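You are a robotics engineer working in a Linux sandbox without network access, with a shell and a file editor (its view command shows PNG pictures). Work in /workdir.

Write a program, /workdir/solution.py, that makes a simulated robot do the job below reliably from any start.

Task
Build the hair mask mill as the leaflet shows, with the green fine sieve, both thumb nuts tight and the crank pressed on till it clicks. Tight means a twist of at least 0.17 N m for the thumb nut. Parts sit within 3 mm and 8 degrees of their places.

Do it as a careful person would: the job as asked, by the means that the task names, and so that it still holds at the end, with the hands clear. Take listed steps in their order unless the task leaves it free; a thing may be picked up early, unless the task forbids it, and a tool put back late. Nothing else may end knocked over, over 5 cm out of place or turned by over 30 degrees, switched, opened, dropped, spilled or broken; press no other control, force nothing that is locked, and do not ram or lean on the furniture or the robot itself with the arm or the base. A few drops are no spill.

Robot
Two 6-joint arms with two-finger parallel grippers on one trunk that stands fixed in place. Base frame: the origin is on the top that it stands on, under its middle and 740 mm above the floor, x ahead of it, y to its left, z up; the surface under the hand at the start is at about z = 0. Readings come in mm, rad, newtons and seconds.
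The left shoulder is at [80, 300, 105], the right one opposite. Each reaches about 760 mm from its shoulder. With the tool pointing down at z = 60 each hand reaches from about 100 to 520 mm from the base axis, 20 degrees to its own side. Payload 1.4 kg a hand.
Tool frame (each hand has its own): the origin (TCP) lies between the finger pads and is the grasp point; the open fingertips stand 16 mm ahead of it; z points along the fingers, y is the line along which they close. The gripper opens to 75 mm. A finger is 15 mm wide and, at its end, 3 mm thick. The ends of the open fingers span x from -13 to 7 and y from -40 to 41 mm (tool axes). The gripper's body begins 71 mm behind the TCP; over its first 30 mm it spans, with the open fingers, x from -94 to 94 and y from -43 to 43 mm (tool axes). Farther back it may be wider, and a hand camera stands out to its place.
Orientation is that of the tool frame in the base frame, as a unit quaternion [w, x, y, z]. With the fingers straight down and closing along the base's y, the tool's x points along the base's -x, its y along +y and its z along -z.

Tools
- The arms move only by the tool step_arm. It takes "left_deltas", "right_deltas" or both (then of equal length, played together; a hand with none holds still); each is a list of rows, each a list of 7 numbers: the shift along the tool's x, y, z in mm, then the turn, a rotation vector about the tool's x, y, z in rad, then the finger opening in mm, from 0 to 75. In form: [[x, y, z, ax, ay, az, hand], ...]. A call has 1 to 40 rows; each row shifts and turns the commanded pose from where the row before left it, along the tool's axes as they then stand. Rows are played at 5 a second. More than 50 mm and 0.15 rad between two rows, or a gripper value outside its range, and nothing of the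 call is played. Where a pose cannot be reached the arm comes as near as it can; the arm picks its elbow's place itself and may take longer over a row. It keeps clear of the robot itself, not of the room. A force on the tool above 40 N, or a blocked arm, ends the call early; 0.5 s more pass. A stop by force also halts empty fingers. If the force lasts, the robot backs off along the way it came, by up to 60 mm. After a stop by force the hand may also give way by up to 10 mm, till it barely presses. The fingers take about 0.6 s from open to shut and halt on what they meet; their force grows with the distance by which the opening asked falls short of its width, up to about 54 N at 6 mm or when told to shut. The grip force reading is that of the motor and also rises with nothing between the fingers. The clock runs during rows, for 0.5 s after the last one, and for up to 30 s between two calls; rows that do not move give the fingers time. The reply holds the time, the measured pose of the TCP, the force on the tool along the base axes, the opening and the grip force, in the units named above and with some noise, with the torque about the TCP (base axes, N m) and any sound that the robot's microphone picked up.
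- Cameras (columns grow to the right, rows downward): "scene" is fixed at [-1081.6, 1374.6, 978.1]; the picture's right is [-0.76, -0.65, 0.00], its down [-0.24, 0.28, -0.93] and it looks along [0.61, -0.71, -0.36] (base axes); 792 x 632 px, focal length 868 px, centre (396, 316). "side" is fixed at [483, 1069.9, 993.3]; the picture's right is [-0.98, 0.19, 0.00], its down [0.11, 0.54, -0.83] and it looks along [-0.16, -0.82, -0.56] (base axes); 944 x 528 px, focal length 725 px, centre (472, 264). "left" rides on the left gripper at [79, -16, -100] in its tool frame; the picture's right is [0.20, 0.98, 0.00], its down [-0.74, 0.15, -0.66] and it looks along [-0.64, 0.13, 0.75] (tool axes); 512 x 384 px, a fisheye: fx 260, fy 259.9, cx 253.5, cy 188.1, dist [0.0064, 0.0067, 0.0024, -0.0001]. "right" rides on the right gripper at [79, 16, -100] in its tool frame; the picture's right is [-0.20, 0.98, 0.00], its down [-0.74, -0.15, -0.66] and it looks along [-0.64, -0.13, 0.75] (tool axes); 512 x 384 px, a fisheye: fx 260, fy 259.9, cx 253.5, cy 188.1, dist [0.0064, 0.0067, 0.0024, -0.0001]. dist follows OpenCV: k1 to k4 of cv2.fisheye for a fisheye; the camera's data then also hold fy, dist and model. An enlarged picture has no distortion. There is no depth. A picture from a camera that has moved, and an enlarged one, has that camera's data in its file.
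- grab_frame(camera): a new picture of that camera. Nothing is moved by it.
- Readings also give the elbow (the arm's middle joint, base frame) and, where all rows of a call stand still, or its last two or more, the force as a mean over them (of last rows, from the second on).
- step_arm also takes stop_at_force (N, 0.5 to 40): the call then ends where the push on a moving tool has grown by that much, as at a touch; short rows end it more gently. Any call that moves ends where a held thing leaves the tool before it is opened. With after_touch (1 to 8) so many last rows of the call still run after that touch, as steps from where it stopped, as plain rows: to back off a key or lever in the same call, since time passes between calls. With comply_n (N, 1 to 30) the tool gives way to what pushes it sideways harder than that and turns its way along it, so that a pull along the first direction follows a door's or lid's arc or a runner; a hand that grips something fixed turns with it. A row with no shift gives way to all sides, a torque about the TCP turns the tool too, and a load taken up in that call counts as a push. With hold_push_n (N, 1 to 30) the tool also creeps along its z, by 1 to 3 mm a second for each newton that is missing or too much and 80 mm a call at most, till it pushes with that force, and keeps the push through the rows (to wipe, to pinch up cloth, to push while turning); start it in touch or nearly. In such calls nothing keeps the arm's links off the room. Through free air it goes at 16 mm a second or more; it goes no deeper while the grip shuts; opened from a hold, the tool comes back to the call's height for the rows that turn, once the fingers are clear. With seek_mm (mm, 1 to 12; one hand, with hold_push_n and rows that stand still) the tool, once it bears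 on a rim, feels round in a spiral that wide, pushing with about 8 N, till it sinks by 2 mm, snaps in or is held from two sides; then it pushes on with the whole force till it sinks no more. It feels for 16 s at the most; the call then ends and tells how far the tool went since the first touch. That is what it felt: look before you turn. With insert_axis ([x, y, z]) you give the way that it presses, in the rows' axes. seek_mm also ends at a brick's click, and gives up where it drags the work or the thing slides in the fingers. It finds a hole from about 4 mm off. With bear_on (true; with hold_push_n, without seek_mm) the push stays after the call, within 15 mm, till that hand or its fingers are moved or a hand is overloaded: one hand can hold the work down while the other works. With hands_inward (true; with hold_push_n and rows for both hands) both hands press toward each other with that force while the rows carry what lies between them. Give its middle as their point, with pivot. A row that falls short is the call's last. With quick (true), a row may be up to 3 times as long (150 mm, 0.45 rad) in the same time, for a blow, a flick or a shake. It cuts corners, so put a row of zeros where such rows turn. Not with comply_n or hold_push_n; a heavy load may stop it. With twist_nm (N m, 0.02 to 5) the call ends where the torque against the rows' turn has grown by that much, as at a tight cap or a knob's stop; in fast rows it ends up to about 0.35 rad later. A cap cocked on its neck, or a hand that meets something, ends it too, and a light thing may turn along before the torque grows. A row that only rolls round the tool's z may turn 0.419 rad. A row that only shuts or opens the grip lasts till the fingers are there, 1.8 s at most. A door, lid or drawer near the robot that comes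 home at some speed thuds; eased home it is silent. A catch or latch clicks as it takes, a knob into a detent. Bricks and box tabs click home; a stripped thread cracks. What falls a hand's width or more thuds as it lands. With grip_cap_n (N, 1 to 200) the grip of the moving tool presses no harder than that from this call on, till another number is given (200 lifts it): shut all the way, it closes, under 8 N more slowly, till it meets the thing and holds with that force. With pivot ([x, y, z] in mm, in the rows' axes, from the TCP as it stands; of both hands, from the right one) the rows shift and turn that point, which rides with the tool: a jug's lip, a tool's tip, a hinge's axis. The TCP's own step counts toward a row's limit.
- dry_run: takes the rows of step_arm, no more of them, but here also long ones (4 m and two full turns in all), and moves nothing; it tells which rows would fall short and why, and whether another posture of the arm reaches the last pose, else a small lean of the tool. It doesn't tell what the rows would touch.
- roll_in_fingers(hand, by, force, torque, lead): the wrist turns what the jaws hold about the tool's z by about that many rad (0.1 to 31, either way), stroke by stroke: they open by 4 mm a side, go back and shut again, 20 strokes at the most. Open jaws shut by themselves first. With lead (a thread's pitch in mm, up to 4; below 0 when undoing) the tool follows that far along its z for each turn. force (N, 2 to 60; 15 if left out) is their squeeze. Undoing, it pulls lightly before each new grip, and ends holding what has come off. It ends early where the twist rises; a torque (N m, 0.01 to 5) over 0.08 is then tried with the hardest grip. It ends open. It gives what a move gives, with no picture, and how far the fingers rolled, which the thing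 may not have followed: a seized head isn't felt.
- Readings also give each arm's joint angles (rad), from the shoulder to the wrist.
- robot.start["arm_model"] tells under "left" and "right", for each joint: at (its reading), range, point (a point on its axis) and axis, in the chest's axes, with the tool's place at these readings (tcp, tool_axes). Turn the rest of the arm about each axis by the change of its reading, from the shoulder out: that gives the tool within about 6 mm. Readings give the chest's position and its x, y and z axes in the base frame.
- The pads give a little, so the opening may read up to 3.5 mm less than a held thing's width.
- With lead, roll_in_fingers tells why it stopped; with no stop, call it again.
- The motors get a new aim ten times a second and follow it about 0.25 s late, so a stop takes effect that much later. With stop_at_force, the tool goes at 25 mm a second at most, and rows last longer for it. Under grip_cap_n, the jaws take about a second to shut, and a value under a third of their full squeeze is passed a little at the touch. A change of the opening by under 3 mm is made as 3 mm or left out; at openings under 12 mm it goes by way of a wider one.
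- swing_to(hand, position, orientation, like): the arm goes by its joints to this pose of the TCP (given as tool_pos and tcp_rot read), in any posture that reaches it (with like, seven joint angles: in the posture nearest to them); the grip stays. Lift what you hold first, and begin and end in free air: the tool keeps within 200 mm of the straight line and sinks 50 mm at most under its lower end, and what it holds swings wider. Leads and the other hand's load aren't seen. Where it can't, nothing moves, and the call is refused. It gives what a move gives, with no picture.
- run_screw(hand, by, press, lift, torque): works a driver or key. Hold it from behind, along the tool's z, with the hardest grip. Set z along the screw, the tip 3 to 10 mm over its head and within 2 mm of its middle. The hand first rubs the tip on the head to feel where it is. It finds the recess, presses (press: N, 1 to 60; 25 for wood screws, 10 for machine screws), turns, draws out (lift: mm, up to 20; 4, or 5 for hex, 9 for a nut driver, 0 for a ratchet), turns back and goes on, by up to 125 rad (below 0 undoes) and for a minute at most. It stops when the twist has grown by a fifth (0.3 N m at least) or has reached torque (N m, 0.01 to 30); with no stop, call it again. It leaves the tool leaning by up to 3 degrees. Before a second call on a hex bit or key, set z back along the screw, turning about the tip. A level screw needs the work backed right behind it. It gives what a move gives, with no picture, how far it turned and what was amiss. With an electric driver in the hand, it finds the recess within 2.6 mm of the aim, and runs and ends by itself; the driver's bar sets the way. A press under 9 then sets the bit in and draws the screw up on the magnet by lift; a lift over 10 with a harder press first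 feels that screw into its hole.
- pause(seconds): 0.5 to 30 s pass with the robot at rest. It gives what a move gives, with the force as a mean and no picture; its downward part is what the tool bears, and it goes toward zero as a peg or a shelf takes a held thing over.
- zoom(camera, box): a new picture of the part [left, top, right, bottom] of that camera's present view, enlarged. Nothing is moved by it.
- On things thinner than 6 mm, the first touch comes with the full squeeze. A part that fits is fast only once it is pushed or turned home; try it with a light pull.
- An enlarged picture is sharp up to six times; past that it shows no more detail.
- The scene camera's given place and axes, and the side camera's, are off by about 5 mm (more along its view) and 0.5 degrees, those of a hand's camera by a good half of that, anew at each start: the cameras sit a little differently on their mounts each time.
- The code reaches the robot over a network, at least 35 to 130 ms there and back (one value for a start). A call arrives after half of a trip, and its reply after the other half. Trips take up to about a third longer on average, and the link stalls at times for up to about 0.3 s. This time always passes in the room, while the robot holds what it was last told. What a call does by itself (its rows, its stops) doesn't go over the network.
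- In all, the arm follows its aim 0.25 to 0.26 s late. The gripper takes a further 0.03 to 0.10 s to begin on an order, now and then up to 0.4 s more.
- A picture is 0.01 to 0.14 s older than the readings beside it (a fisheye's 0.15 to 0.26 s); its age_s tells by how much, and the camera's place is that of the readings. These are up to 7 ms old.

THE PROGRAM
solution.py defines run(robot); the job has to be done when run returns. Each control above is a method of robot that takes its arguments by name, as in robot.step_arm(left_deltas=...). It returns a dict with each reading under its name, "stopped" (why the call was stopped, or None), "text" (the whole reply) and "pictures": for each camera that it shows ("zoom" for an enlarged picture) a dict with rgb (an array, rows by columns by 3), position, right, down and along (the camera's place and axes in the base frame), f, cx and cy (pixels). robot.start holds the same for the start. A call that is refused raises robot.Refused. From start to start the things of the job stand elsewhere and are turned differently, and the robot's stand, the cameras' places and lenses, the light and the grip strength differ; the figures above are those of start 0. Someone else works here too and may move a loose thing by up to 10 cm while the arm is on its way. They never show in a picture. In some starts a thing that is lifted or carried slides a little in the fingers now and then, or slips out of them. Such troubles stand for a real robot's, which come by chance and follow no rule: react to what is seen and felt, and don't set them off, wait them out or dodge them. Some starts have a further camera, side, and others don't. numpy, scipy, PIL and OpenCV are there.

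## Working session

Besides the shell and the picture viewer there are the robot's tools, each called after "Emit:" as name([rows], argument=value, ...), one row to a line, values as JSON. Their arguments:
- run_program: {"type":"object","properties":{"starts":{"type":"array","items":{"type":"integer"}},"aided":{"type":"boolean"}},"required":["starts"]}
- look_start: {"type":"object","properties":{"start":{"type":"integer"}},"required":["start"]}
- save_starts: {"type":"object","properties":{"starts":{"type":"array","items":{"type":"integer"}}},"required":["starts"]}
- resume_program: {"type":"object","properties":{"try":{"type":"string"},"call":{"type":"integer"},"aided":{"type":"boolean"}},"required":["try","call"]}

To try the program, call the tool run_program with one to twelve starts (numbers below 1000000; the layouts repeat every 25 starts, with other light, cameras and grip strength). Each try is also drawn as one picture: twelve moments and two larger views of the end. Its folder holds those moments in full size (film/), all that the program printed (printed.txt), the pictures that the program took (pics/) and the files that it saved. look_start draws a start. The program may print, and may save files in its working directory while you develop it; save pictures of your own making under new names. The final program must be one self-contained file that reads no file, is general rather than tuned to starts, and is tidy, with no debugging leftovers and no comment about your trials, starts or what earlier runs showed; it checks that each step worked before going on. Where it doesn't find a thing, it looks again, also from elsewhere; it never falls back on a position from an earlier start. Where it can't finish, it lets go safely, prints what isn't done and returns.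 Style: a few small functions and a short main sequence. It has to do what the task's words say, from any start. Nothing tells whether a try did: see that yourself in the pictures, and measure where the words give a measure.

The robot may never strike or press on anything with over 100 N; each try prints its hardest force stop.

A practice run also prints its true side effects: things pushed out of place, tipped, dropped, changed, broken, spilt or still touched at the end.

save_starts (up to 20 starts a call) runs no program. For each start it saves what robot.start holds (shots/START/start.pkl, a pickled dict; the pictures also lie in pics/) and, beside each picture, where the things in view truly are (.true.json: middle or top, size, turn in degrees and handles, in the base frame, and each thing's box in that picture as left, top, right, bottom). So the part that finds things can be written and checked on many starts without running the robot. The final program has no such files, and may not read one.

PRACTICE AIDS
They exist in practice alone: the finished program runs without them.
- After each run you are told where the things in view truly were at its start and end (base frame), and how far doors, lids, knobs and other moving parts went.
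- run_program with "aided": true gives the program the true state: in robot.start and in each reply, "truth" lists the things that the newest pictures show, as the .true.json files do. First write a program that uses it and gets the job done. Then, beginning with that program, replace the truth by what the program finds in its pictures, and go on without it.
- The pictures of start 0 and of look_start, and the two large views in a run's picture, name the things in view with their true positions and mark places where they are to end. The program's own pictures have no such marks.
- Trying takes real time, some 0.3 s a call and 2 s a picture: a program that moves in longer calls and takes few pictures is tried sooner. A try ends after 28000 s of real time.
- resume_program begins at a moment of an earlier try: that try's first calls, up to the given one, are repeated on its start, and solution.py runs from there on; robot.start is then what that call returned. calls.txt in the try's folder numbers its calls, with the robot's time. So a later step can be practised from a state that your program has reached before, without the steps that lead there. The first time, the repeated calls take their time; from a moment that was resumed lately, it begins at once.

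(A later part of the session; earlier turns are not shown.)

```bash
cd /workdir && cat src/6_scene.py src/7_planning.py
```

```text
# ---------------------------------------------------------------- the scene

MODEL_ERROR = np.diag(spread(.1, .1, .1, .1, .1, .1) ** 2)
FAIR_FIT, GOOD_FIT = .33, .42
CELLS = np.moveaxis(np.mgrid[-20:760:10, -880:760:10, 4:480:10], 0, -1).astype(float)
ON_TABLE = spread(100, 100, .2, .15, .15, 20)


class Part:
    """A part of the mill. It lies on the table, or its parent is the stand or the arm that holds it."""

    def __init__(self, kind, belief):
        self.kind, self.shape, self.belief = kind, kind.shape, belief
        self.own, self.parent, self.place, self.score = belief.add(ON_TABLE), None, None, 1.
        self.size = belief.add(np.array([.15 / min(self.shape.radius, 50)]))

    @property
    def slots(self):
        return np.r_[self.own, self.parent.slots] if self.parent else self.own

    def pose(self, x=None):
        x = self.belief.x if x is None else x
        T = about(apply(self.place, self.shape.middle), twist(x[self.own])) @ self.place
        return self.parent.pose(x) @ T if self.parent else T

    def put(self, parent, place, sigmas):
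        self.parent, self.place = parent, place
        self.belief.fade(self.own, 0, sigmas)

    def hand_over(self, parent, sigmas):
        """Tie the part to another parent where it is, and allow for a little movement."""
        belief = self.belief
        T, before = belief.predict(self.pose, self.slots, belief.x)
        self.parent, self.place, belief.x[self.own] = parent, inv(parent.pose()) @ T if parent else T, 0
        after, F = belief.predict(self.pose, self.slots, belief.x)[1], np.eye(len(belief.x))
        F[self.own] += np.linalg.solve(after[:, self.own], before - after)
        belief.P = F @ belief.P @ F.T
        belief.loosen(self.own, sigmas)

    def seen_in(self, picture):
        """The part's pose in a camera's frame as a function of the corrections, and the slots that matter."""
        def model(x):
            T = inv(picture.arm.camera(x, picture.q)) @ self.pose(x)
            return shift(*apply(T, self.shape.middle) * -x[self.size]) @ T

        return model, np.union1d(picture.arm.slots, np.r_[self.slots, self.size])

    def gap(self, T, U):
        return norm(apply(T - U, [[0, 0, 0], self.shape.middle]), axis=1).max()

    def twin(self, T, reference):
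        """Of the poses that look the same as T, the one nearest to the reference."""
        R = inv(T) @ reference
        angle = np.arctan2(R[1, 0] - R[0, 1], R[0, 0] + R[1, 1])
        step = 2 * np.pi / self.kind.folds if self.kind.folds else 1e-6
        return T @ turn("z", np.round(angle / step) * step)


def patches(tint):
    """The outline of each tinted patch, and how far it reaches in the directions of the compass."""
    for level in (.5, .75, 1, 1.25, 1.5):
        mask = cv2.morphologyEx((tint > level).astype(np.uint8), cv2.MORPH_CLOSE, np.ones((3, 3)))
        outlines, nesting = cv2.findContours(mask, cv2.RETR_CCOMP, cv2.CHAIN_APPROX_NONE)
        for k, outline in enumerate(outlines):
            if len(outline) > 14 and nesting[0, k, 3] < 0:
                yield (outline[:, 0] @ COMPASS.T).max(0) + .5, outline


def share_around(mask, outline):
    """How much of a band round an outline lies in a mask."""
    inside = cv2.fillConvexPoly(np.zeros(mask.shape, np.uint8), cv2.convexHull(outline), 1)
    return mask[cv2.dilate(inside, np.ones((17, 17))) > cv2.dilate(inside, np.ones((7, 7)))].mean()


def guesses(part, picture):
    """(Quality, pose) for each way that the part on the table would explain a patch of its colour."""
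    camera, wood = picture.arm.camera(part.belief.x, picture.q), picture.wood(-.25)
    for reach, outline in patches(part.kind.tint(*picture.colours)):
        pixel = reach @ COMPASS * 2 / len(COMPASS)
        ray, reach = camera[:3, :3] @ picture.ray(pixel), reach - COMPASS @ pixel
        for rest in part.kind.rests:
            middle = apply(rest, part.shape.patch).mean(0)
            distance = (middle[2] - camera[2, 3]) / min(ray[2], -.01)
            if distance > 700 or not .3 < reach.mean() * distance / picture.focal[0] / part.shape.radius < 1.5:
                continue
            spot = camera[:3, 3] + distance * ray - [0, 0, middle[2]]
            poses = np.array([shift(*spot) @ turn("z", a) @ shift(-middle[0], -middle[1]) @ rest
                              for a in np.arange(0, 360, 6) * DEG])
            seen = inv(camera) @ poses
            points = part.shape.patch @ seen[:, :3, :3].transpose(0, 2, 1) + seen[:, None, :3, 3]
            miss = (picture.project(points) @ COMPASS.T).max(1) - COMPASS @ pixel - reach
            off = miss @ COMPASS * 2 / len(COMPASS)
            miss -= off @ COMPASS.T
            error = np.hypot(miss.std(1), .4 * miss.mean(1)) / (.6 + .04 * reach.mean())
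            for k in {error[:30].argmin(), 30 + error[30:].argmin()} if part.kind.folds == 1 else [error.argmin()]:
                back = camera[:3, :3] @ picture.ray(pixel - off[k])
                move = back * distance * ray[2] / back[2] - distance * ray
                if error[k] < 2:
                    yield share_around(wood, outline) * np.exp(-.5 * error[k] ** 2), shift(*move) @ poses[k]


class Scene:
    """The arms and the parts, and what the cameras tell about them."""

    def __init__(self, robot):
        self.belief = Filter()
        self.arms = [Arm(robot, "right", -1, self.belief), Arm(robot, "left", 1, self.belief)]
        self.parts = [Part(kind, self.belief) for kind in KIT]
        self.stand, self.shunned = self.parts[0], []
        self.room, self.free = np.full(CELLS.shape[:3], 99.), np.zeros(CELLS.shape[:3], bool)

    def known(self):
        lost = [part for part in self.parts if part.place is None]
        return [part for part in self.parts if part not in lost and part.parent not in lost]

    def mounted(self):
        return [part for part in self.parts if part is self.stand or part.parent is self.stand]

    def screens(self, picture, part):
        """What may hide a part in a picture, with its pose in the camera's frame."""
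        x = self.belief.x
        eye, tool = inv(picture.arm.camera(x, picture.q)), picture.arm.pose(x, picture.q)
        sight = unit(apply(eye @ part.pose(), part.shape.middle))
        things = [(fingers(round(picture.width)), eye @ tool), (BODY, eye @ tool)]
        things += [(other.shape, eye @ other.pose()) for other in self.known() if other is not part]
        return [(shape, T) for shape, T in things
                if norm(np.cross(apply(T, shape.middle), sight)) < shape.radius + part.shape.radius]

    def fit(self, part, pictures, starts=()):
        """The best plausible fit of a part to pictures from one place, begun where it is expected and at starts."""
        pictures[0].arm.drift(pictures[0].q)
        expected, J = self.belief.predict(*part.seen_in(pictures[0]), self.belief.x)
        S = J @ self.belief.P @ J.T + MODEL_ERROR
        stiffness, screens = np.linalg.inv(S), self.screens(pictures[0], part)

        def surprise(T, slack):
            v = untwist(inv(expected) @ T)
            return v @ np.linalg.solve(S + np.diag(slack ** 2), v)

        reach = np.clip(2 * np.sqrt(np.trace(S[:3, :3]) / 2), 1.5, min(6, part.shape.radius / 4))
        starts = [expected] + [part.twin(expected @ inv(part.pose()) @ T, expected) for T in starts]
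        fits = [fit_edges(pictures, part.shape, T, expected, stiffness, screens, reach)
                for T in starts if surprise(T, spread(3, 3, 3, 3, 3, 6)) < 30]
        return max((fit for fit in fits if surprise(fit.pose, np.zeros(6)) < 40),
                   key=lambda fit: fit.score, default=Fit(expected))

    def observe(self, part, pictures, starts=(), jump=None, doubt=.06, least=FAIR_FIT):
        """Correct the belief by a part's edges, allowing for a jump if that fits clearly better. Tells whether they were seen."""
        fit = self.fit(part, pictures, starts)
        if jump is not None and fit.score < max(part.score - .05, GOOD_FIT + .03):
            before = self.belief.P.copy()
            self.belief.loosen(part.own, jump)
            others = [shift(*step) @ part.pose() for step in np.r_[np.eye(3), -np.eye(3)] * jump[:3]]
            moved = self.fit(part, pictures, [*starts, *others])
            better = moved.score > max(fit.score + max(doubt, 1.2 / np.sqrt(moved.count)), GOOD_FIT)
            fit, self.belief.P = (moved, self.belief.P) if better else (fit, before)
        if fit.score > least:
            part.score = fit.score
            self.belief.update(*part.seen_in(pictures[0]), fit, MODEL_ERROR)
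        return fit.score > least

    def sightings(self, part, picture, hints):
        """(Weight, pose) for each free place on the table where a picture seems to show a part."""
        taken, found = [other.pose() for other in self.known() if other is not part and not other.parent], []
        for quality, T in sorted([*guesses(part, picture), *hints], key=lambda guess: -guess[0]):
            if quality > .1 and all(part.gap(T, U) > 8 for U in taken):
                taken.append(T)
                part.put(None, T, ON_TABLE)
                fit = self.fit(part, [picture])
                found.append((np.sqrt(quality) * (fit.score - GOOD_FIT) * (fit.count > 25), T))
        return [(weight, T) for weight, T in found if weight > 0]

    def find(self, part, pictures):
        """Search pictures for a part on the table and take the place that they agree on most."""
        hints, near = [] if part.place is None else [(.3, part.pose())], max(12, .4 * part.shape.radius)
        found = [self.sightings(part, picture, hints) for picture in pictures]
        ranked = [(weight + sum(max((w for w, U in some if part.gap(T, U) < near), default=0) for some in found), k, T)
                  for k, some in enumerate(found) for weight, T in some]
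        part.place = None
        if ranked:
            _, first, T = max(ranked, key=lambda entry: entry[0])
            part.put(None, part.twin(T, turn("z", -90 * DEG)) if part is self.stand else T, ON_TABLE)
            for k in sorted(range(len(pictures)), key=lambda k: (k != first, not found[k])):
                self.observe(part, [pictures[k]], [U for _, U in found[k]])
        return bool(ranked)

    def balance(self, pictures):
        """Learn the colour that each camera sees the wood in."""
        spots = box(np.arange(100, 450, 10), np.arange(-300, 300, 10), [0])
        for arm in self.arms:
            colours = []
            for picture in (picture for picture in pictures if picture.arm is arm):
                X = apply(inv(arm.camera(self.belief.x, picture.q)), spots)
                colours += list(picture.rgb[tuple(picture.project(X[picture.shows(X)]).astype(int).T[::-1])])
            colours = np.array(colours, float)
            arm.wood = np.median(colours[colours[:, 1] > .7 * np.percentile(colours[:, 1], 75)], 0)

    def meet_fingers(self, picture):
        """Learn how a camera sits on its hand from a picture of the open fingers."""
        arm = picture.arm

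        def model(x):
            return inv(arm.mount @ twist(x[arm.errors[3]]))

        expected, J = self.belief.predict(model, arm.errors[3], self.belief.x)
        stiffness = np.linalg.inv(J @ self.belief.P @ J.T + MODEL_ERROR)
        fit = max((fit_edges([picture], fingers(round(picture.width, 1)), shift(*off) @ expected, expected, stiffness, (), 2.5)
                   for off in box((-3, 0, 3), (-3, 0, 3), (-5, 0, 5))), key=lambda fit: fit.score)
        if fit.score > .36:
            self.belief.update(model, arm.errors[3], fit, 9 * MODEL_ERROR)
        return fit.score > .36

    def carve(self, pictures):
        """Map the other things in the room: they may be wherever no camera saw past to the bare table."""
        cells, free = CELLS, self.free
        for picture in pictures:
            X = apply(inv(picture.arm.camera(self.belief.x, picture.q)), cells[:, :, :30])
            shown = picture.shows(X)
            free[:, :, :30][shown] |= picture.table()[tuple(picture.project(X[shown]).astype(int).T[::-1])]
        footprints = np.concatenate([apply(part.pose(), part.shape.points)[:, :2] for part in self.known()])
        free[cKDTree(footprints).query(cells[:, :, 0, :2])[0] < 28] = True
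        x, y, z = np.moveaxis(cells, -1, 0)
        free |= (x < 140) & (abs(y) < 400) & (z > 110) & ((abs(y) > 25) | (x > 45 - .3 * z))  # over the robot's own feet
        solid = ~np.logical_or.accumulate(free, axis=2)
        self.room = 10 * np.where(solid, 1 - distance_transform_edt(solid), distance_transform_edt(~solid))

    def clearance(self, points):
        """How far some points are from the other things in the room."""
        return map_coordinates(self.room, (points - CELLS[0, 0, 0]).T / 10, order=1, mode="nearest")
# ---------------------------------------------------------------- planning

def balls(xs, ys, zs, radius):
    return np.array([(*centre, radius) for centre in box(xs, ys, zs)], float)


LINK_BALLS = (balls([0], [0], (170, 220, 264), 42), balls((50, 100, 150, 200, 245), [0], [60], 36),
              np.r_[balls((0, 40, 74), [0], [0], 36), balls([74], [0], (45, 80), 32)])
BODY_BALLS = np.r_[balls((-80, -55, -30, -5), (-38, -13, 13, 38), [-85], 14), balls((40, 65), (-10, 10), [-105], 15),
                   balls([92], (-16, 16), [-112], 19), balls([-44], [0], (-115, -145), 32)]
FINGER_PLANES = [block.hull.equations for block in finger_blocks(1, 0)]
RAISED, PARKED = np.array([[0, -.6, 1.95, 1.3, 0, 0], [0, -.6, 1.4, 1.4, 0, 0]])
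TRUNK = [[(35, 0, 29), (-139, 0, 409)], [(0, 0, 0), (0, 0, 20)], *(box([64], (224 * s, 376 * s), [40]) for s in (1, -1))]
SHOULDER = np.eye(6)[1]
BLOCKED, DETOUR = 30, 5
HOVER = 4
HEADING_STEP = 7 * DEG
SHUN_RANGE = spread(20, 20, 20, 13, 13, 13)


def outreach(q):
    """How far ahead of the arm's upright axis the wrist ends; it cannot be steered across that axis."""
    return (links(0, q * [0, 1, 1, 1, 0, 0])[3] @ inv(FLANGE))[0, 3] - 60


def folding(side, q):
    """About how far the hand is from where the robot stops it before its mast, its feet or its own upper arm."""
    upper, _, _, tool = links(side, q)
    X = apply(tool, [*box((-79, -6), (-50, 50), [-60]), *box([-6], (-32, 32), [-9]), (87, -19 * side, -112), (-50, 0, -254)])
    rods = np.array([*TRUNK, apply(upper, [[-3, 0, 0], [-34, 0, 262]])])
    along, X = rods[:, 1] - rods[:, 0], X[:, None] - rods[:, 0]
    share = np.clip((X * along).sum(2) / (along ** 2).sum(1), 0, 1)
    return (norm(X - share[..., None] * along, axis=2) - [42, 75, 57, 57, 68]).min()


class Space:
    """What an arm has to keep clear of while it handles a part."""

    def __init__(self, scene, arm, part=None):
        self.scene, self.arm = scene, arm
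        lying = [other for other in scene.known() if other is not part and other.parent is not arm]
        self.points = np.concatenate([apply(other.pose(), other.shape.points[::2]) for other in lying] + [[[0, 0, -99]]])
        self.tree = cKDTree(self.points)
        self.partner = self.balls(scene.arms[arm is scene.arms[0]], PARKED, 40)[1]

    def balls(self, arm, q, opening):
        """The tool's pose, and balls that cover the arm down to the roots of the fingers."""
        frames = arm.frames(self.scene.belief.x, q)
        hand = np.r_[BODY_BALLS, balls((-75, -50, -25, -2), (-opening / 2 - 15, opening / 2 + 15), [-66], 12)]
        return frames[3], np.concatenate([np.c_[apply(T, B[:, :3]), B[:, 3]] for T, B in zip(frames, (*LINK_BALLS, hand))])

    def crowding(self, q, opening, width, margin, load=np.zeros((0, 3))):
        """0 where the arm, its fingers between two openings and a load have room; BLOCKED where they touch."""
        tool, B = self.balls(self.arm, q, opening)
        X = apply(inv(tool), self.points[abs(self.points - tool[:3, 3]).max(1) < 100])
        X[:, 1] = abs(X[:, 1]) - np.clip(abs(X[:, 1]) - 1, width / 2, opening / 2)
        tips = apply(tool, np.r_[box((-6, 7), (-opening / 2 - 2, opening / 2 + 2), [FINGERTIP]), load])
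        near = min((X @ E[:, :3].T + E[:, 3]).max(1).min(initial=99) for E in FINGER_PLANES)
        near = min(near, self.tree.query(tips, distance_upper_bound=50)[0].min())
        body = min((self.tree.query(B[:, :3], distance_upper_bound=90)[0] - B[:, 3]).min(), (B[:, 2] - B[:, 3]).min())
        room = min((self.scene.clearance(B[:, :3]) - B[:, 3]).min(), self.scene.clearance(tips).min())
        partner = (norm(B[:, None, :3] - self.partner[:, :3], axis=2) - B[:, 3:] - self.partner[:, 3]).min()
        fold = folding(self.arm.side, q)
        ratios = np.array([near / margin, tips[:, 2].min() / margin if margin > 10 else 1, body / (margin + 12),
                           room / (margin + 15), partner / 60, fold / 30])
        return 3 * (np.maximum(1 - ratios, 0) ** 2).sum() + 6 * (fold < 5) + BLOCKED * (min(near, body, tips[:, 2].min()) < .3)

    def route(self, goal, opening):
        """Corners of a roomy way to some joint angles: up by the shoulder, across and down."""
        load = np.vstack([np.zeros((0, 3))] + [apply(inv(self.arm.pose()) @ part.pose(), part.shape.points[::25])
                                               for part in self.scene.known() if part.parent is self.arm])
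        start, lifts = self.arm.q, (0, .15, .3, .5)
        routes = [[start - a * SHOULDER, goal - b * SHOULDER, goal] for a in lifts for b in lifts]
        routes += [[start - a * SHOULDER, np.r_[start[0], RAISED[1:4], start[4:]], np.r_[goal[0], RAISED[1:4], goal[4:]],
                    goal - a * SHOULDER, goal] for a in lifts[1:3]]

        def cost(route):
            path = [q for a, b in zip([start, *route], route) if norm(a - b) for q in between(a, b, .07)]
            return sum(.05 + self.crowding(q, opening, opening, 25, load) for q in path)

        routes = [route for route in routes if min(map(leeway, route[1:])) > -DEG and min(map(outreach, route)) > 40]
        for route in sorted(routes, key=cost):
            if self.arm.allows(route, opening):
                return route
        raise Trouble(f"the {self.arm.name} arm finds no way")


@dataclass
class Hold:
    """An arm holding a part at a pose, which may be that of a seat on the stand."""
    arm: Arm
    grip: Grip
    pose: np.ndarray
    cost: float
    seat: np.ndarray = None


def headroom(part, pose, grip):
    """How far the tool has to rise for the fingertips to clear a part."""
    return apply(pose, part.shape.points)[:, 2].max() - apply(pose @ grip.tool, [0, 0, FINGERTIP])[2] + 15


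def holds(spaces, part, pose, ways, rise=0):
    """For each (arm, grip), the best way to hold a part at a pose and to lift it all but straight by rise."""
    best, turns = {}, part.kind.folds or 24
    for arm, grip in ways:
        options = []
        for k in range(turns):
            T = pose @ turn("z", 2 * np.pi * k / turns)
            T = T @ grip.tilt if grip.tilt is not None and upright(T) else T
            q = arm.reading(T @ grip.tool)
            if leeway(q) > -3 * DEG and q[3] > 1 or leeway(q) > 2 * DEG:
                room = min(leeway(q), leeway(arm.reading(shift(z=rise) @ T @ grip.tool))) if rise else leeway(q)
                options.append((grip.cost + 4 * max(1 - room / (12 * DEG), 0) ** 2 + .1 * norm(q[4:]) ** 2, T))
        least = BLOCKED
        for cost, T in sorted(options, key=lambda option: option[0]):
            cost += sum(weight * np.exp(-.5 * norm(untwist(inv(U) @ T @ grip.tool) / SHUN_RANGE) ** 2)
                        for other, U, weight in spaces[arm].scene.shunned if other is arm)
            if cost < least:
                qs = [arm.reach(shift(z=z) @ T @ grip.tool) for z in np.linspace(0, max(headroom(part, T, grip), rise + 15), 3)]
                cost += max(BLOCKED if q is None else spaces[arm].crowding(q, grip.opening, grip.width, 6) for q in qs)
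            if cost < least:
                least, best[arm, grip] = cost, Hold(arm, grip, T, cost)
    return best


def leading(options, count):
    """The cheapest few holds of each arm."""
    keys = sorted(options, key=lambda key: options[key].cost)
    return {key: options[key] for arm in {arm for arm, _ in keys} for key in [k for k in keys if k[0] is arm][:count]}


def cheapest(picks, puts):
    """The best pair of holds with one arm and grip, and its cost."""
    pairs = [(picks[key].cost + puts[key].cost, picks[key], puts[key]) for key in picks if key in puts]
    return min(pairs, key=lambda pair: pair[0], default=(np.inf, None, None))


def upright(pose):
    return pose[2, 2] > .85


def raises(grip):
    """Whether a grip on a lying part can set it upright without the hand meeting the table."""
    return grip.tilt is not None and (grip.tilt @ grip.tool)[2, 2] < -.65


def resting(part, pose):
    """The way of lying on the table that a pose is nearest to."""
    return max(part.kind.rests, key=lambda rest: rest[2, :3] @ pose[2, :3])


def free_seats(scene, part):
    taken = [other.place[:3, 3] for other in scene.mounted() if other is not part and other.kind is part.kind]
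    return [seat for seat in part.kind.seats if all(norm(seat[:3, 3] - spot) > 20 for spot in taken)]


def free_spots(space, part):
    """Places on the table with room for a part, those between it and the stand first."""
    scene = space.scene
    spots = np.array(box(np.arange(140, 520, 35), np.arange(-560, 400, 35), [4]), float)
    room = np.minimum(scene.clearance(spots), cKDTree(space.points * [1, 1, 0]).query(spots)[0]) - part.shape.radius
    way = norm(spots - part.pose()[:3, 3], axis=1) + 1.5 * norm(spots - scene.stand.pose()[:3, 3], axis=1)
    order = np.argsort(way - 6 * np.minimum(room, 60))
    return spots[order[room[order] > 18]] * [1, 1, 0]


def detour(spaces, part, picks, rest, goals, best):
    """Better a (cost, pick, put) by a stop on the table, in a rest from which one of the goal holds follows."""
    picks, goals = leading(picks, 4), leading(goals, 4)
    least = [min(hold.cost for hold in options.values()) for options in (picks, goals)]
    for count, spot in enumerate(free_spots(next(iter(spaces.values())), part)[:80]):
        if best[0] < sum(least) + DETOUR + 1 + count / 6:
            break
        for yaw in np.arange(0, 360 / part.kind.folds, 30) * DEG if part.kind.folds else [0]:
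            pose = shift(*spot) @ turn("z", yaw) @ shift(*-apply(rest, part.shape.middle)[:2]) @ rest
            cost, pick, put = cheapest(picks, holds(spaces, part, pose, picks))
            if cost + DETOUR + least[1] < best[0]:
                cost += DETOUR + min(cheapest(holds(spaces, part, pose, goals), goals)[0], least[1] + BLOCKED)
                best = min(best, (cost, pick, put), key=lambda option: option[0])
    return best


def plan(scene, part):
    """How to pick a part and where to put it: on a seat, or else on the table from where it can go on. Or None."""
    spaces, pose, puts = {arm: Space(scene, arm, part) for arm in scene.arms}, part.pose(), {}
    ways, spares, tumbles = (list(itertools.product(scene.arms, grips))
                             for grips in (part.kind.grips, part.kind.spares, part.kind.tumbles))
    picks = holds(spaces, part, pose, ways + spares if upright(pose) else tumbles)
    for seat in free_seats(scene, part):
        for key, hold in holds(spaces, part, scene.stand.pose() @ seat, ways, part.kind.mouths[0][0] + HOVER).items():
            hold.seat = seat
            puts[key] = min(hold, puts.get(key, hold), key=lambda hold: hold.cost)
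    if not picks or not puts:
        return None
    raising = {key: hold for key, hold in picks.items() if upright(pose) or raises(key[1])}
    best = detour(spaces, part, raising, np.eye(4), puts, cheapest(picks, puts)) if raising else (np.inf, None, None)
    if not upright(pose):
        goals = {(arm, grip): Hold(arm, grip, None, 2 * DETOUR) for arm, grip in tumbles
                 if raises(grip) and (pose @ grip.tool)[2, 2] < 0}
        best = detour(spaces, part, picks, resting(part, pose), goals, best)
    return best[1] and best[1:]


def longest_stroke(scene, nut):
    """The hold and the headings of the longest roomy clockwise turn round a nut on its stud."""
    options = []
    for arm, grip in itertools.product(scene.arms, nut.kind.grips):
        space, centre = Space(scene, arm, nut), nut.pose()[:3, 3]
        headings = np.arctan2(centre[1] - 300 * arm.side, centre[0] - 60) + np.arange(15, -16, -1) * HEADING_STEP
        qs = [arm.reading(shift(*centre) @ turn("z", heading) @ grip.tool) for heading in headings]
        roomy = [leeway(q) > 3 * DEG and space.crowding(q, grip.opening, grip.width, 3) < 1.5 for q in qs]
        for ok, run in itertools.groupby(range(len(qs)), roomy.__getitem__):
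            run = list(run)
            if ok and len(run) > 4:
                sway = np.ptp([qs[k][:3] for k in run], axis=0).sum()
                options.append((Hold(arm, grip, None, 15 * sway - len(run)), headings[run]))
    if not options:
        raise Trouble("no room to turn the thumb nut")
    return min(options, key=lambda option: option[0].cost)
```

```bash
cd /workdir && cat src/2_shapes.py src/4_filter.py rig.py sag.py sm.py; cat exp.py | head -60
```

```text
# ---------------------------------------------------------------- the kit and the gripper
# A part's origin is the middle of its underside. The first solids of a shape have the part's own colour.

POST_X, STUD_TOP, FINGERTIP = 60, 140, 15
POST = [(0, 14.5), (6.95, 14.5), (6.95, 112.2), *pin(2.93, 112.2, STUD_TOP, 1)[1:]]
STAND = Shape([Lathe([(0, 3.5), (18.2, 3.5), (18.2, 13.3), (17, 14.5), (0, 14.5)], core=(61.5, 27.4))],
              Lathe(tube(29.9, 14.5, 19.3, 27.4)), Lathe(POST, shift(-POST_X)), Lathe(POST, shift(POST_X)))
CUP = Shape([Lathe([(0, 0), (25, 0), (29, 58), (26.85, 58), (23, 3), (0, 3)])])
HOPPER = Shape([Lathe([(21.9, 0), (30, 0), (30, 16), (45, 46), (41.8, 46), (26.9, 16), (26.9, 3), (21.9, 3)]),
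                *(Block(box((43 * s, 72 * s), (-11, 11), (38, 46))) for s in (1, -1))],
               *(Lathe(tube(3.63, 38, 46), shift(x), hole=True) for x in (-POST_X, POST_X)))
SIEVE = Shape([Lathe(tube(26, 0, 3, 23.5)), Lathe(pin(3.8, 3, 26, 1.35))], Lathe(tube(23.5, 0, 2.7)))
PADDLE = Shape([Lathe(tube(8, 0, 35)), Lathe(pin(4.6, 35, 72, 1.3)),
                *(Block(apply(turn("z", a * DEG) @ shift(z=5.8) @ turn("x", 53 * DEG),
                              box((6, 23.4), (-6.2, 6.2), (-1.3, 1.3)))) for a in (0, 120, 240))])
BAR = Shape([Block(box((-73, 73), (-12, 12), (0, 10)))],
            *(Lathe(tube(r, 0, 10), shift(x), hole=True) for x, r in ((-POST_X, 3.6), (0, 5.5), (POST_X, 3.6))))
NUT = Shape([Lathe([(3.5, 0), (7, 0), (7, 3), (11.2, 3), (11.2, 13), (10.7, 14), (3.5, 14)])])
RING = Shape([Lathe([(5.5, 0), (10.25, 0), (10.25, 8.4), (9.65, 9), (6.3, 9), (5.5, 8.2)])])
CRANK = Shape([Block([(x + r * np.cos(a), s * (9.4 - r + r * np.sin(a)), z) for s in (1, -1) for z in (0, 13.8)
                      for x, r, first in ((37, 9, 0), (-6.8, 3.2, 90))
                      for a in np.linspace(first, first + 90, 5) * DEG])],
              Lathe([(0, 14.8), (7.55, 14.8), (10.1, 19.8), (10.1, 33), (7.55, 38), (0, 38)], shift(36.2)))
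BODY = Shape([Block(box((-92, 10), (-50, 50), (-95, -58)))])


def finger_blocks(side, opening):
    tip, knee, root = (box((back, 7), side * (opening / 2 + np.array(thickness)), [z]) for back, thickness, z in
                       ((-5.7, (.25, 2.9), FINGERTIP), (-25.8, (.25, 7.5), -11.6), (-71, (4.7, 25), -54.1)))
    return [Block(tip + knee), Block(knee + root)]


@functools.cache
def fingers(opening):
    return Shape(finger_blocks(1, opening) + finger_blocks(-1, opening))


@dataclass(eq=False)
class Grip:
    """The tool's pose in a part's frame, the width it holds, the width it opens to and how awkward it is."""
    tool: np.ndarray
    width: float
    opening: float
    cost: float
    tilt: np.ndarray = None  # for a grip that only turns a part up: how far short of upright it sets it down


def grips(x, low, width, headings, cost=0., leans=(0, 10, 20, 30, 40, -15, -27, -38)):
    """Grips from above with the fingertips down to a height; the tool leans about the line it closes along."""
    return [Grip(shift(x, 0, low + 4 * np.cos(lean) + 6 * abs(np.sin(lean))) @ turn("z", heading * DEG)
                 @ turn("y", np.pi - lean) @ shift(z=4 - FINGERTIP), width, min(width + 18, 75), cost + 2 * lean ** 2)
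            for heading in headings for lean in np.array(leans) * DEG]


UPRIGHT = (np.eye(4),)
ON_SIDE = tuple(shift(z=9.7) @ turn("x", side * 90 * DEG) for side in (1, -1))


def side_grips():
    """Grips on the crank as it lies on its side. Those on its knob can turn it nearly upright, from where it drops."""
    knob = [Grip(shift(36.2, 0, 27) @ turn("x", side * slant * DEG) @ turn("z", heading * DEG) @ turn("y", np.pi)
                 @ shift(z=5 - FINGERTIP), 20.2, 38, 0., about((0, 9.4 * side, 0), turn("x", -side * 18 * DEG)))
            for side in (1, -1) for heading in (90, -90) for slant in (48, 56, 64, 78, 90, 105)]
    return knob + [replace(grip, tool=shift(z=6.9) @ inv(rest) @ grip.tool) for rest in ON_SIDE
                   for grip in grips(2, 4, 13.8, [0, 180], leans=(0, 15, 28, 40))]


@dataclass(eq=False)
class Kind:
    """A sort of part: how it looks, how it is held and where it goes on the stand."""
    name: str
    shape: Shape
    tint: callable          # about 1 for its colour, from a pixel's warmth, rosiness and lightness
    folds: int              # how many turns about its z look the same; 0 if all do
    grips: list = ()
    seats: list = ()        # its places in the stand's frame
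    mouths: tuple = ()      # at what heights above its seat it has to be lined up, with which part and how closely
    rests: tuple = UPRIGHT  # the ways it may lie on the table
    tumbles: list = ()      # the grips for when it does not stand upright
    spares: list = ()       # grips that hide the stand from the camera and only serve on the table
    squeeze: float = 35
    proud: float = 0        # how far above its seat it stays until it is screwed home
    snaps: bool = False
    faintest: float = .33   # the poorest fit of its edges that still shows it on its seat


THUMB_NUT = Kind("thumb nut", NUT, lambda warm, rosy, light: warm / .8, 0, grips(0, 3, 22.4, [0]),
                 [shift(-POST_X, 0, 130), shift(POST_X, 0, 130)], [(10, "stand", .5)], proud=6.2)
KIT = [
    Kind("stand", STAND, lambda warm, rosy, light: -warm / 1.25, 2),
    Kind("cup", CUP, lambda warm, rosy, light: rosy / .9, 0, grips(0, 45, 57.5, [0]),
         [shift(z=14.5)], [(4.8, "stand", 1)], squeeze=20),
    Kind("hopper", HOPPER, lambda warm, rosy, light: (.3 - warm) / .42 * (light > -.9) * (warm > -.9), 2,
         grips(-62, 36, 22, [0]), [shift(z=74)], [(28, "stand", .6)], spares=grips(-62, 36, 22, [180], 1)),
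    Kind("fine sieve", SIEVE, lambda warm, rosy, light: -rosy / .4, 0, grips(0, 12, 7.6, [0]),
         [shift(z=77)], [(13, "hopper", 1.2)]),
    Kind("paddle", PADDLE, lambda warm, rosy, light: -light / .9, 3, grips(0, 21, 16, range(0, 120, 15)),
         [shift(z=80) @ turn("z", -87.5 * DEG)], [(23, "fine sieve", .6)], faintest=.22,
         spares=grips(0, 54, 9.2, range(0, 120, 15), 0, (-15, -30, -42, -54))),
    Kind("bridge bar", BAR, lambda warm, rosy, light: warm / .9, 2, grips(0, 1.8, 24, [0]) + grips(30, 1.8, 24, [0, 180], 2),
         [shift(z=120)], [(32, "paddle", .8), (20, "stand", .8)]),
    THUMB_NUT,
    THUMB_NUT,
    Kind("spacer ring", RING, lambda warm, rosy, light: -warm / 1.1 * (rosy < .4), 0, grips(0, 1.8, 20.5, [0]),
         [shift(z=130)], [(22, "paddle", .7)]),
    Kind("crank", CRANK, lambda warm, rosy, light: -rosy / .9, 1, grips(2, 2.5, 18.8, [0, 180]),
         [shift(z=139)], [(13, "paddle", .8)], UPRIGHT + ON_SIDE, side_grips(), snaps=True),
]
# ---------------------------------------------------------------- estimation

def spread(*sigmas):
    """Standard deviations of a pose, given in mm and degrees."""
    return np.array(sigmas) * [1, 1, 1, DEG, DEG, DEG]


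class Filter:
    """A Kalman filter over corrections x to the arms' readings and to the poses of the parts."""

    def __init__(self):
        self.x, self.P = np.zeros(0), np.zeros((0, 0))

    def add(self, sigmas):
        self.x, self.P = np.r_[self.x, 0 * sigmas], block_diag(self.P, np.diag(sigmas ** 2))
        return np.arange(len(self.x))[-len(sigmas):]

    def loosen(self, slots, sigmas):
        self.P[slots, slots] += sigmas ** 2

    def fade(self, slots, keep, sigmas):
        """Keep a share of what is known and draw the rest anew."""
        self.x[slots] *= keep
        self.P[slots] *= keep
        self.P[:, slots] *= keep
        self.loosen(slots, sigmas * np.sqrt(1 - keep ** 2))

    def predict(self, model, slots, x):
        """A pose that depends on some slots of x, and its Jacobian."""
        T, pick = model(x), np.eye(len(x))[slots]
        return T, slopes(lambda v: untwist(inv(T) @ model(x + v @ pick)), np.zeros(len(slots))) @ pick

    def update(self, model, slots, fit, noise):
        """Take in what the edges in a picture say about a pose."""
        x = self.x
        for _ in range(3):
            T, J = self.predict(model, slots, x)
            gain = self.P @ J.T @ np.linalg.inv(np.eye(6) + fit.information @ (J @ self.P @ J.T + noise))
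            x, last = self.x + gain @ (fit.pull - fit.information @ (untwist(inv(fit.pose) @ T) + J @ (self.x - x))), x
            if norm((J @ (x - last))[3:]) < .5 * DEG:
                break
        P = self.P - gain @ fit.information @ J @ self.P
        self.x, self.P = x, (P + P.T) / 2

    def insist(self, model, slots, sigmas):
        """Take in that a pose is about the identity."""
        self.update(model, slots, Fit(np.eye(4), 1., np.diag(sigmas ** -2), np.zeros(6)), np.zeros((6, 6)))
"""dev rig: loads src into module mill, logs, checkpoints"""
import sys,types,pickle,json,time,os,traceback,io,glob
sys.path.insert(0,'/workdir')
import numpy as np,cv2,dev
np.set_printoptions(precision=2,suppress=True,linewidth=220)
mill=types.ModuleType('mill');sys.modules['mill']=mill;dev.load(mill.__dict__)
m=mill
NAMES={'stand':'mill stand','cup':'catch cup','hopper':'mill hopper','paddle':'mill paddle'}
SEEN={}
class Tap:
    def __init__(s,robot,n=0):
        s._r=robot;s.start=robot.start;s.Refused=robot.Refused;s.n=n;s.truth=robot.start.get('truth');s.last=robot.start;s.t=0;s.pics=0
    def __getattr__(s,k):
        f=getattr(s._r,k)
        def g(**kw):
            r=f(**kw);s.n+=1
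            if r.get('truth'): s.truth=r['truth'];SEEN.update({t['name']:(t['centre'],t['yaw']) for t in s.truth})
            if 't' in r: s.t=r['t'];s.last=r
            s.pics+=k in('zoom','grab_frame')
            odd=[l[:200] for l in r['text'].split('\n') if not l.startswith(('left_','right_','chest','t:','truth','left joints','right joints'))]
            odd=[l for l in odd if not l.startswith(('every row','stops so far','head pan'))]
            if odd and (k not in('zoom','grab_frame') or CFG.get('all')): say('!!',k,odd,[key for key in r if not key.startswith(('left','right','chest')) and key not in('t','text','stopped','pictures','truth')])
            return r
        return g
R=None;LOG=None;DEPTH=[0]
def say(*a,loud=False):
    line=f'{R.n if R else 0:4d} '+' '*DEPTH[0]+' '.join(str(x) for x in a)
    if LOG: LOG.write(line+'\n');LOG.flush()
    if loud or not LOG: print(line)
def consts():
    C={}
    for i,k in enumerate(m.KIT):
        C[f'k{i}']=k;C[f's{i}']=k.shape
        for j,g in enumerate([*k.grips,*k.tumbles,*k.spares]): C[f'g{i}_{j}']=g
    return C
def dumps(obj):
    ids={id(v):k for k,v in consts().items()};ids[id(R)]='robot';f=io.BytesIO()
    class Pk(pickle.Pickler):
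        def persistent_id(s,o): return ids.get(id(o))
    Pk(f).dump(obj);return f.getvalue()
def loads(b):
    C=consts();C['robot']=R
    class Un(pickle.Unpickler):
        def persistent_load(s,k): return C[k]
    return Un(io.BytesIO(b)).load()
def checkpoint(tag,*obj):
    if R is None or not hasattr(R,'_r'): return
    os.makedirs('ck',exist_ok=True);open(f'ck/{R.n:04d}_{tag}.pkl','wb').write(dumps(obj))
def wrap(owner,name,before=None,after=None):
    f=getattr(owner,name,None)
    if f is None: return
    def g(*a,**k):
        if before: before(*a,**k)
        DEPTH[0]+=1;t=time.process_time();n=R.n if R else 0
        try: r=f(*a,**k)
        except m.Trouble as e:
            DEPTH[0]-=1
            if not hasattr(e,'told'): e.told=1;say('TROUBLE in',name,e)
            raise
        DEPTH[0]-=1
        if after: after(r,time.process_time()-t,(R.n if R else 0)-n,*a,**k)
        return r
    setattr(owner,name,g)
def p6(T):
    v=m.untwist(T);return np.r_[v[:3],np.degrees(v[3:])].round(1)
def truth(part):
    ts=[t for t in (R.truth or []) if t['name']==NAMES.get(part.kind.name,part.kind.name)]
    if not ts or part.place is None: return None
    return min(ts,key=lambda t:m.norm(part.pose()[:3,3]-t['centre']))
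def tr(part):
    t=truth(part);return '' if t is None else f"true {t['centre']} y{t['yaw']} t{t.get('tilt')}"
def overlay(scene,pic):
    im=pic.rgb[...,::-1].copy();eye=m.inv(pic.arm.camera(scene.belief.x,pic.q))
    for p in scene.known():
        T=eye@p.pose()
        if not pic.shows(m.apply(T,p.shape.points[::10])).any(): continue
        X=m.apply(T,m.visible_edges(p.shape,T,scene.screens(pic,p))[:,:3])
        for u in pic.project(X[pic.shows(X)]): cv2.circle(im,tuple(np.round(u*8).astype(int)),5,(0,0,255),-1,cv2.LINE_AA,3)
    return im
LAST={}
def instrument():
    def fit_after(r,t,n,sc,part,pics,*a,**k): LAST['fit']=r.score;LAST.setdefault('fits',[]).append(round(float(r.score),2));LAST['cnt']=r.count
    wrap(m.Scene,'fit',None,fit_after)
    def ob_before(sc,part,pics,*a,**k):
        LAST['fits']=[];LAST['before']=part.seen_in(pics[0])[0](sc.belief.x)
        if CFG.get('keep') and len(pics)>1 and LAST.get('kept') is not pics:
            LAST['kept']=pics;import copy;s2=copy.copy(sc);s2.room=s2.free=None;checkpoint('look',s2,part,pics)
    def ob_after(r,t,n,sc,part,pics,*a,**k):
        if not sc.free.any(): return
        T=part.seen_in(pics[0])[0](sc.belief.x);d=m.apply(T-LAST['before'],part.shape.middle)
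        say('obs',part.kind.name,r,LAST['fits'],LAST['cnt'],'move',d.round(1),p6(m.inv(LAST['before'])@T)[3:],f'{t:.1f}s')
        LAST['pics']=pics,sc
    wrap(m.Scene,'observe',ob_before,ob_after)
    wrap(m.Scene,'find',None,lambda r,t,n,sc,part,pics:say('find',part.kind.name,r,part.pose()[:3,3].round(0) if r else '',tr(part),f'{t:.1f}s'))
    wrap(m.Arm,'settle',lambda arm,*a:LAST.update(miss=arm.miss(*a[:3])),lambda r,t,n,arm,*a:say('settle',f"{LAST['miss']:.2f} -> {arm.miss(*a[:3]):.2f} in {n}"))
    def nudged(r,t,n,arm,step):
        if LOG: open('nudges.txt','a').write(json.dumps([arm.name,*(np.degrees(v).round(3).tolist() for v in (step,arm.q-LAST['q'],LAST['kick'],arm.lag,LAST['aim']-LAST['q']))])+'\n')
    wrap(m.Arm,'nudge',lambda arm,step:LAST.update(q=arm.q,kick=arm.kick.copy(),aim=arm.aim),nudged)
    def sent(r,t,n,arm,aims,*a,**k):
        if LOG: open('sends.txt','a').write(json.dumps([R.n,arm.name,arm.aim.tolist(),arm.q.tolist(),R.last[arm.name+'_wrist_force'],R.last[arm.name+'_torque'],arm.width,arm.lag.tolist(),np.array(aims[-4:]).tolist()])+'\n')
    wrap(m.Arm,'send',None,sent)
    wrap(m.Arm,'grip',None,lambda r,t,n,arm,o,**k:say('grip',o,'->',arm.width,R.last[arm.name+'_grip_force']))
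    wrap(m.Arm,'follow',None,lambda r,t,n,arm,c,*a,**k:say('follow',arm.name,np.array(c[-1]),'err',np.degrees(arm.q-c[-1]).round(1),'F',R.last[arm.name+'_wrist_force'],'T',R.last[arm.name+'_torque'],*(['RES',round(float(m.STIFFNESS@((c[-1]-arm.q)*(c[-1]-c[-2]))/m.HEADING_STEP))] if k.get('learn',1)==False and 'ease' in k and len(c)>1 else [])))
    def hs(h): return f"{h.arm.name} z{(h.pose@h.grip.tool)[:3,2]} y{(h.pose@h.grip.tool)[:3,1]} at {h.pose[:3,3].round(0)} c{h.cost:.1f}"
    wrap(m,'plan',None,lambda r,t,n,sc,part,*a:say('plan',part.kind.name,*((hs(r[0]),'->',hs(r[1])) if r else ['NONE']),f'{t:.1f}s'))
    wrap(m,'longest_stroke',None,lambda r,t,n,*a:say('stroke',r[0].arm.name,np.degrees(np.arccos(-r[0].grip.tool[2,2])).round(),np.degrees(np.ptp(r[1])).round(),f'{t:.1f}s'))
    wrap(m,'stroke',None,lambda r,t,n,arm,path,firm:say('STROKE',firm,r))
    wrap(m.Space,'route',None,lambda r,t,n,*a:say('route',len(r),f'{t:.1f}s'))
    def snap(*a,**k):
        if 'pics' in LAST and LOG:
            pics,sc=LAST.pop('pics');os.makedirs('ov',exist_ok=True)
            cv2.imwrite(f'ov/{LAST["n"]:04d}.jpg',np.hstack([np.pad(i,((0,512-i.shape[0]),(0,0),(0,0))) for i in (overlay(sc,p) for p in pics)]))
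        LAST['n']=R.n+2
    if CFG.get('overlay',1):
        wrap(m,'look',snap);wrap(m.Arm,'send',lambda *a,**k:snap() if 'pics' in LAST else None);LAST['snap']=snap
    for name in ('pick','fit_on','thread','set_down','lower_home','fasten','press_home','recover','search'):
        wrap(m,name,lambda sc,part,*a,name=name:(checkpoint(name,sc,part,*a),say(name.upper(),part.kind.name,tr(part))))
    wrap(m,'height',None,lambda r,t,n,sc,part,seat:say('rel',part.kind.name,p6(m.inv(part.twin(sc.stand.pose()@seat,part.pose()))@part.pose()),tr(part)))
    wrap(m,'mount',lambda sc,part:(checkpoint('mount%d'%sc.parts.index(part),sc,part),say('MOUNT',part.kind.name,f't={R.t:.0f} cpu={time.process_time():.0f}',SEEN.get('mill paddle'),SEEN.get('mill stand'))))
    wrap(m,'seated',None,lambda r,t,n,sc,arm,part,seat:(say('SEATED',r),m.height(sc,part,seat)))
    m.print=lambda *a:say('>>',*a,loud=True)
    if CFG.get('skip'):
        def skip(sc,nut,seat):
            r=m.longest_stroke(sc,nut)
        m.fasten=skip
CFG={}
def run(robot,main=None):
    global R,LOG
    CFG.update(json.load(open('/workdir/cfg.json')))
    R=Tap(robot);LOG=open('log.txt','w');instrument();t0=time.time()
    try:
        if robot.start.get('t',1)>.5:
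            say('resumed',list(robot.start),robot.start.get('t'))
            src=min(CFG['from'],key=lambda d:abs(call_time(*d)-robot.start.get('t',0)))
            R.n=src[1];f=sorted(glob.glob(f'/workdir/runs/{src[0]}/ck/{src[1]:04d}_{src[2]}*.pkl'))[-1]
            main(*loads(open(f,'rb').read()))
        elif CFG.get('exp'): main(R)
        else: m.run(R)
    except (Exception,SystemExit) as e:
        say('END',traceback.format_exc() if not isinstance(e,m.Trouble) else e,loud=True)
    finally:
        if 'snap' in LAST: LAST['snap']()
        say(f'calls {R.n} pics {R.pics} t {R.t:.0f} wall {time.time()-t0:.0f} cpu {time.process_time():.0f}',loud=True)
def call_time(run,n,*a):
    return float([l.split()[1] for l in open(f'/workdir/runs/{run}/calls.txt') if l.split()[0]==str(n)][0])
import json,sys,numpy as np,rig
from rig import m
np.set_printoptions(precision=2,suppress=True,linewidth=220)
def torques(side,q,F,T):
    P=m.links(side,q)[3]
    J=m.slopes(lambda v:m.untwist(m.links(side,v)[3]@m.inv(P)),q);J[:3]=m.slopes(lambda v:m.links(side,v)[3][:3,3],q)
    return -J.T@np.r_[F,np.array(T)*1e3]
def levers(q):
    fr=m.links(0,q*[0,1,1,1,1,1]);up,fo,wr,to=fr
    pts=[m.apply(up,[0,0,150]),m.apply(fo,[150,0,50]),m.apply(to,[-10,0,-120])]
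    return np.array([[p[0]-o[0,3] for p in pts] for o in (up,fo,wr)])
if __name__=='__main__':
  for run in sys.argv[1:]:
    print(run)
    for l in open(f'runs/{run}/sends.txt'):
        n,name,aim,q,F,T,w,lag,last=json.loads(l);aim,q=np.array(aim),np.array(q);side=1 if name=='left' else -1
        tau=torques(side,q,F,T)/m.STIFFNESS
        print(n,name[0],q[1:4],'d',np.degrees(aim-q),'fric',np.degrees(tau),'centre',np.degrees(aim-q-tau),'lev',levers(q)[:,2].round())
import sys,glob,re
for d in sorted(sum((glob.glob('runs/'+a+'*') for a in sys.argv[1:]),[])):
    L=open(d+'/log.txt').read().split('\n');M=[(int(l.split()[0]),l) for l in L if ' MOUNT ' in l];last=int([l for l in L if l.strip()][-1].split()[0])
    print('==',d,' '.join(f"{l.split('MOUNT ')[1].split(' t=')[0].split()[-1]}:{b-a}" for (a,l),b in zip(M,[n for n,_ in M[1:]]+[last])),'| plans',sum(' plan ' in l for l in L),'setdowns',sum('SET_DOWN' in l for l in L))
    for l in L:
        if ('>>' in l and 'is built' not in l) or ('!!' in l and 'dry_run' not in l and 'snap' not in l and 'torque grew' not in l) or 'END' in l or 'SEATED False' in l: print('   ',l[:230])
import rig
from rig import m,say
import numpy as np
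DEG=np.pi/180
def main(R):
    scene=m.Scene(R);rng=np.random.default_rng(0)
    for arm in scene.arms[::-1]:
        arm.follow([arm.q-.35*m.SHOULDER,m.RAISED])
    for arm in scene.arms:
        for k in range(16):
            r,z,a=rng.uniform(170,400),rng.uniform(190,230),rng.uniform(-10,40)*DEG*-arm.side
            lean=rng.uniform(25,50)*DEG
            T=m.shift(60+r*np.cos(a),300*arm.side+r*np.sin(a),z)@m.turn('z',a)@m.turn('y',np.pi-lean)@m.turn('z',rng.uniform(-1,1))
            q=arm.reach(T)
            if q is None: continue
            arm.follow([q]);d=rng.choice([-1,1],6)*3*DEG
            if m.leeway(q+d)>0: arm.follow([q+d],speed=.04)
        arm.follow([m.RAISED]);arm.follow([m.PARKED])
```

```bash
cd /workdir && ls runs | tail -12; ls runs/034_start202 runs/034_start213; wc -l runs/03[45]*/sends.txt; grep -n "MOUNT\|FASTEN\|>>" runs/034_start202/log.txt | cut -c1-200
```

```text
030_start124
031_start201
031_start216
032_start201
032_start215
033_start201
034_start202
034_start213
035_start201
035_start202
035_start213
035_start215
runs/034_start202:
calls.txt
ck
film
film.png
log.txt
nudges.txt
ov
pics
printed.txt
solution.py

runs/034_start213:
calls.txt
ck
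film
film.png
log.txt
nudges.txt
ov
pics
printed.txt
solution.py
    24 runs/035_start201/sends.txt
    24 runs/035_start202/sends.txt
    24 runs/035_start213/sends.txt
    24 runs/035_start215/sends.txt
    96 total
29:  38 MOUNT cup t=98 cpu=24 ([234.0, -408.0, 36.0], -171.0) ([331.0, -2.0, 70.0], -90.0)
42:  52  >> Trying again: the right arm was stopped: stopped in row 5 (right hand): the held thing left the tool; the commanded pose is now the measured one.
49:  57  >> Trying again: the cup has slipped out of the fingers.
103: 105 MOUNT hopper t=200 cpu=34 ([234.0, -408.0, 36.0], -171.0) ([331.0, -2.0, 70.0], -90.0)
150: 140 MOUNT fine sieve t=241 cpu=39 ([234.0, -408.0, 36.0], -171.0) ([331.0, -2.0, 70.0], -90.0)
202: 176 MOUNT paddle t=281 cpu=45 ([234.0, -408.0, 36.0], -171.0) ([331.0, -2.0, 70.0], -90.0)
266: 219 MOUNT bridge bar t=331 cpu=53 ([329.0, -1.0, 116.0], -91.0) ([331.0, -2.0, 70.0], -90.0)
356: 277 MOUNT thumb nut t=395 cpu=64 ([328.0, -2.0, 116.0], -91.0) ([331.0, -2.0, 70.0], -90.0)
421: 313 FASTEN thumb nut true [331.0, 58.0, 143.0] y3.0 t0
447: 341 >> Trying again: the fingers missed the thumb nut.
448: 341 FASTEN thumb nut true [331.0, 58.0, 143.0] y5.0 t0
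622: 460 MOUNT thumb nut t=717 cpu=91 ([328.0, -2.0, 116.0], -91.0) ([331.0, -2.0, 70.0], -90.0)
1003: 947 FASTEN thumb nut true [331.0, -65.0, 143.0] y179.0 t0
1237:1092 MOUNT spacer ring t=1610 cpu=156 ([323.0, -5.0, 116.0], -88.0) ([326.0, -6.0, 70.0], -87.0)
1360:1248 MOUNT crank t=1805 cpu=169 ([323.0, -5.0, 116.0], -91.0) ([326.0, -6.0, 70.0], -87.0)
1464:1332  >> Trying again: the crank does not click.
1560:1382 >> The mill is built.
```

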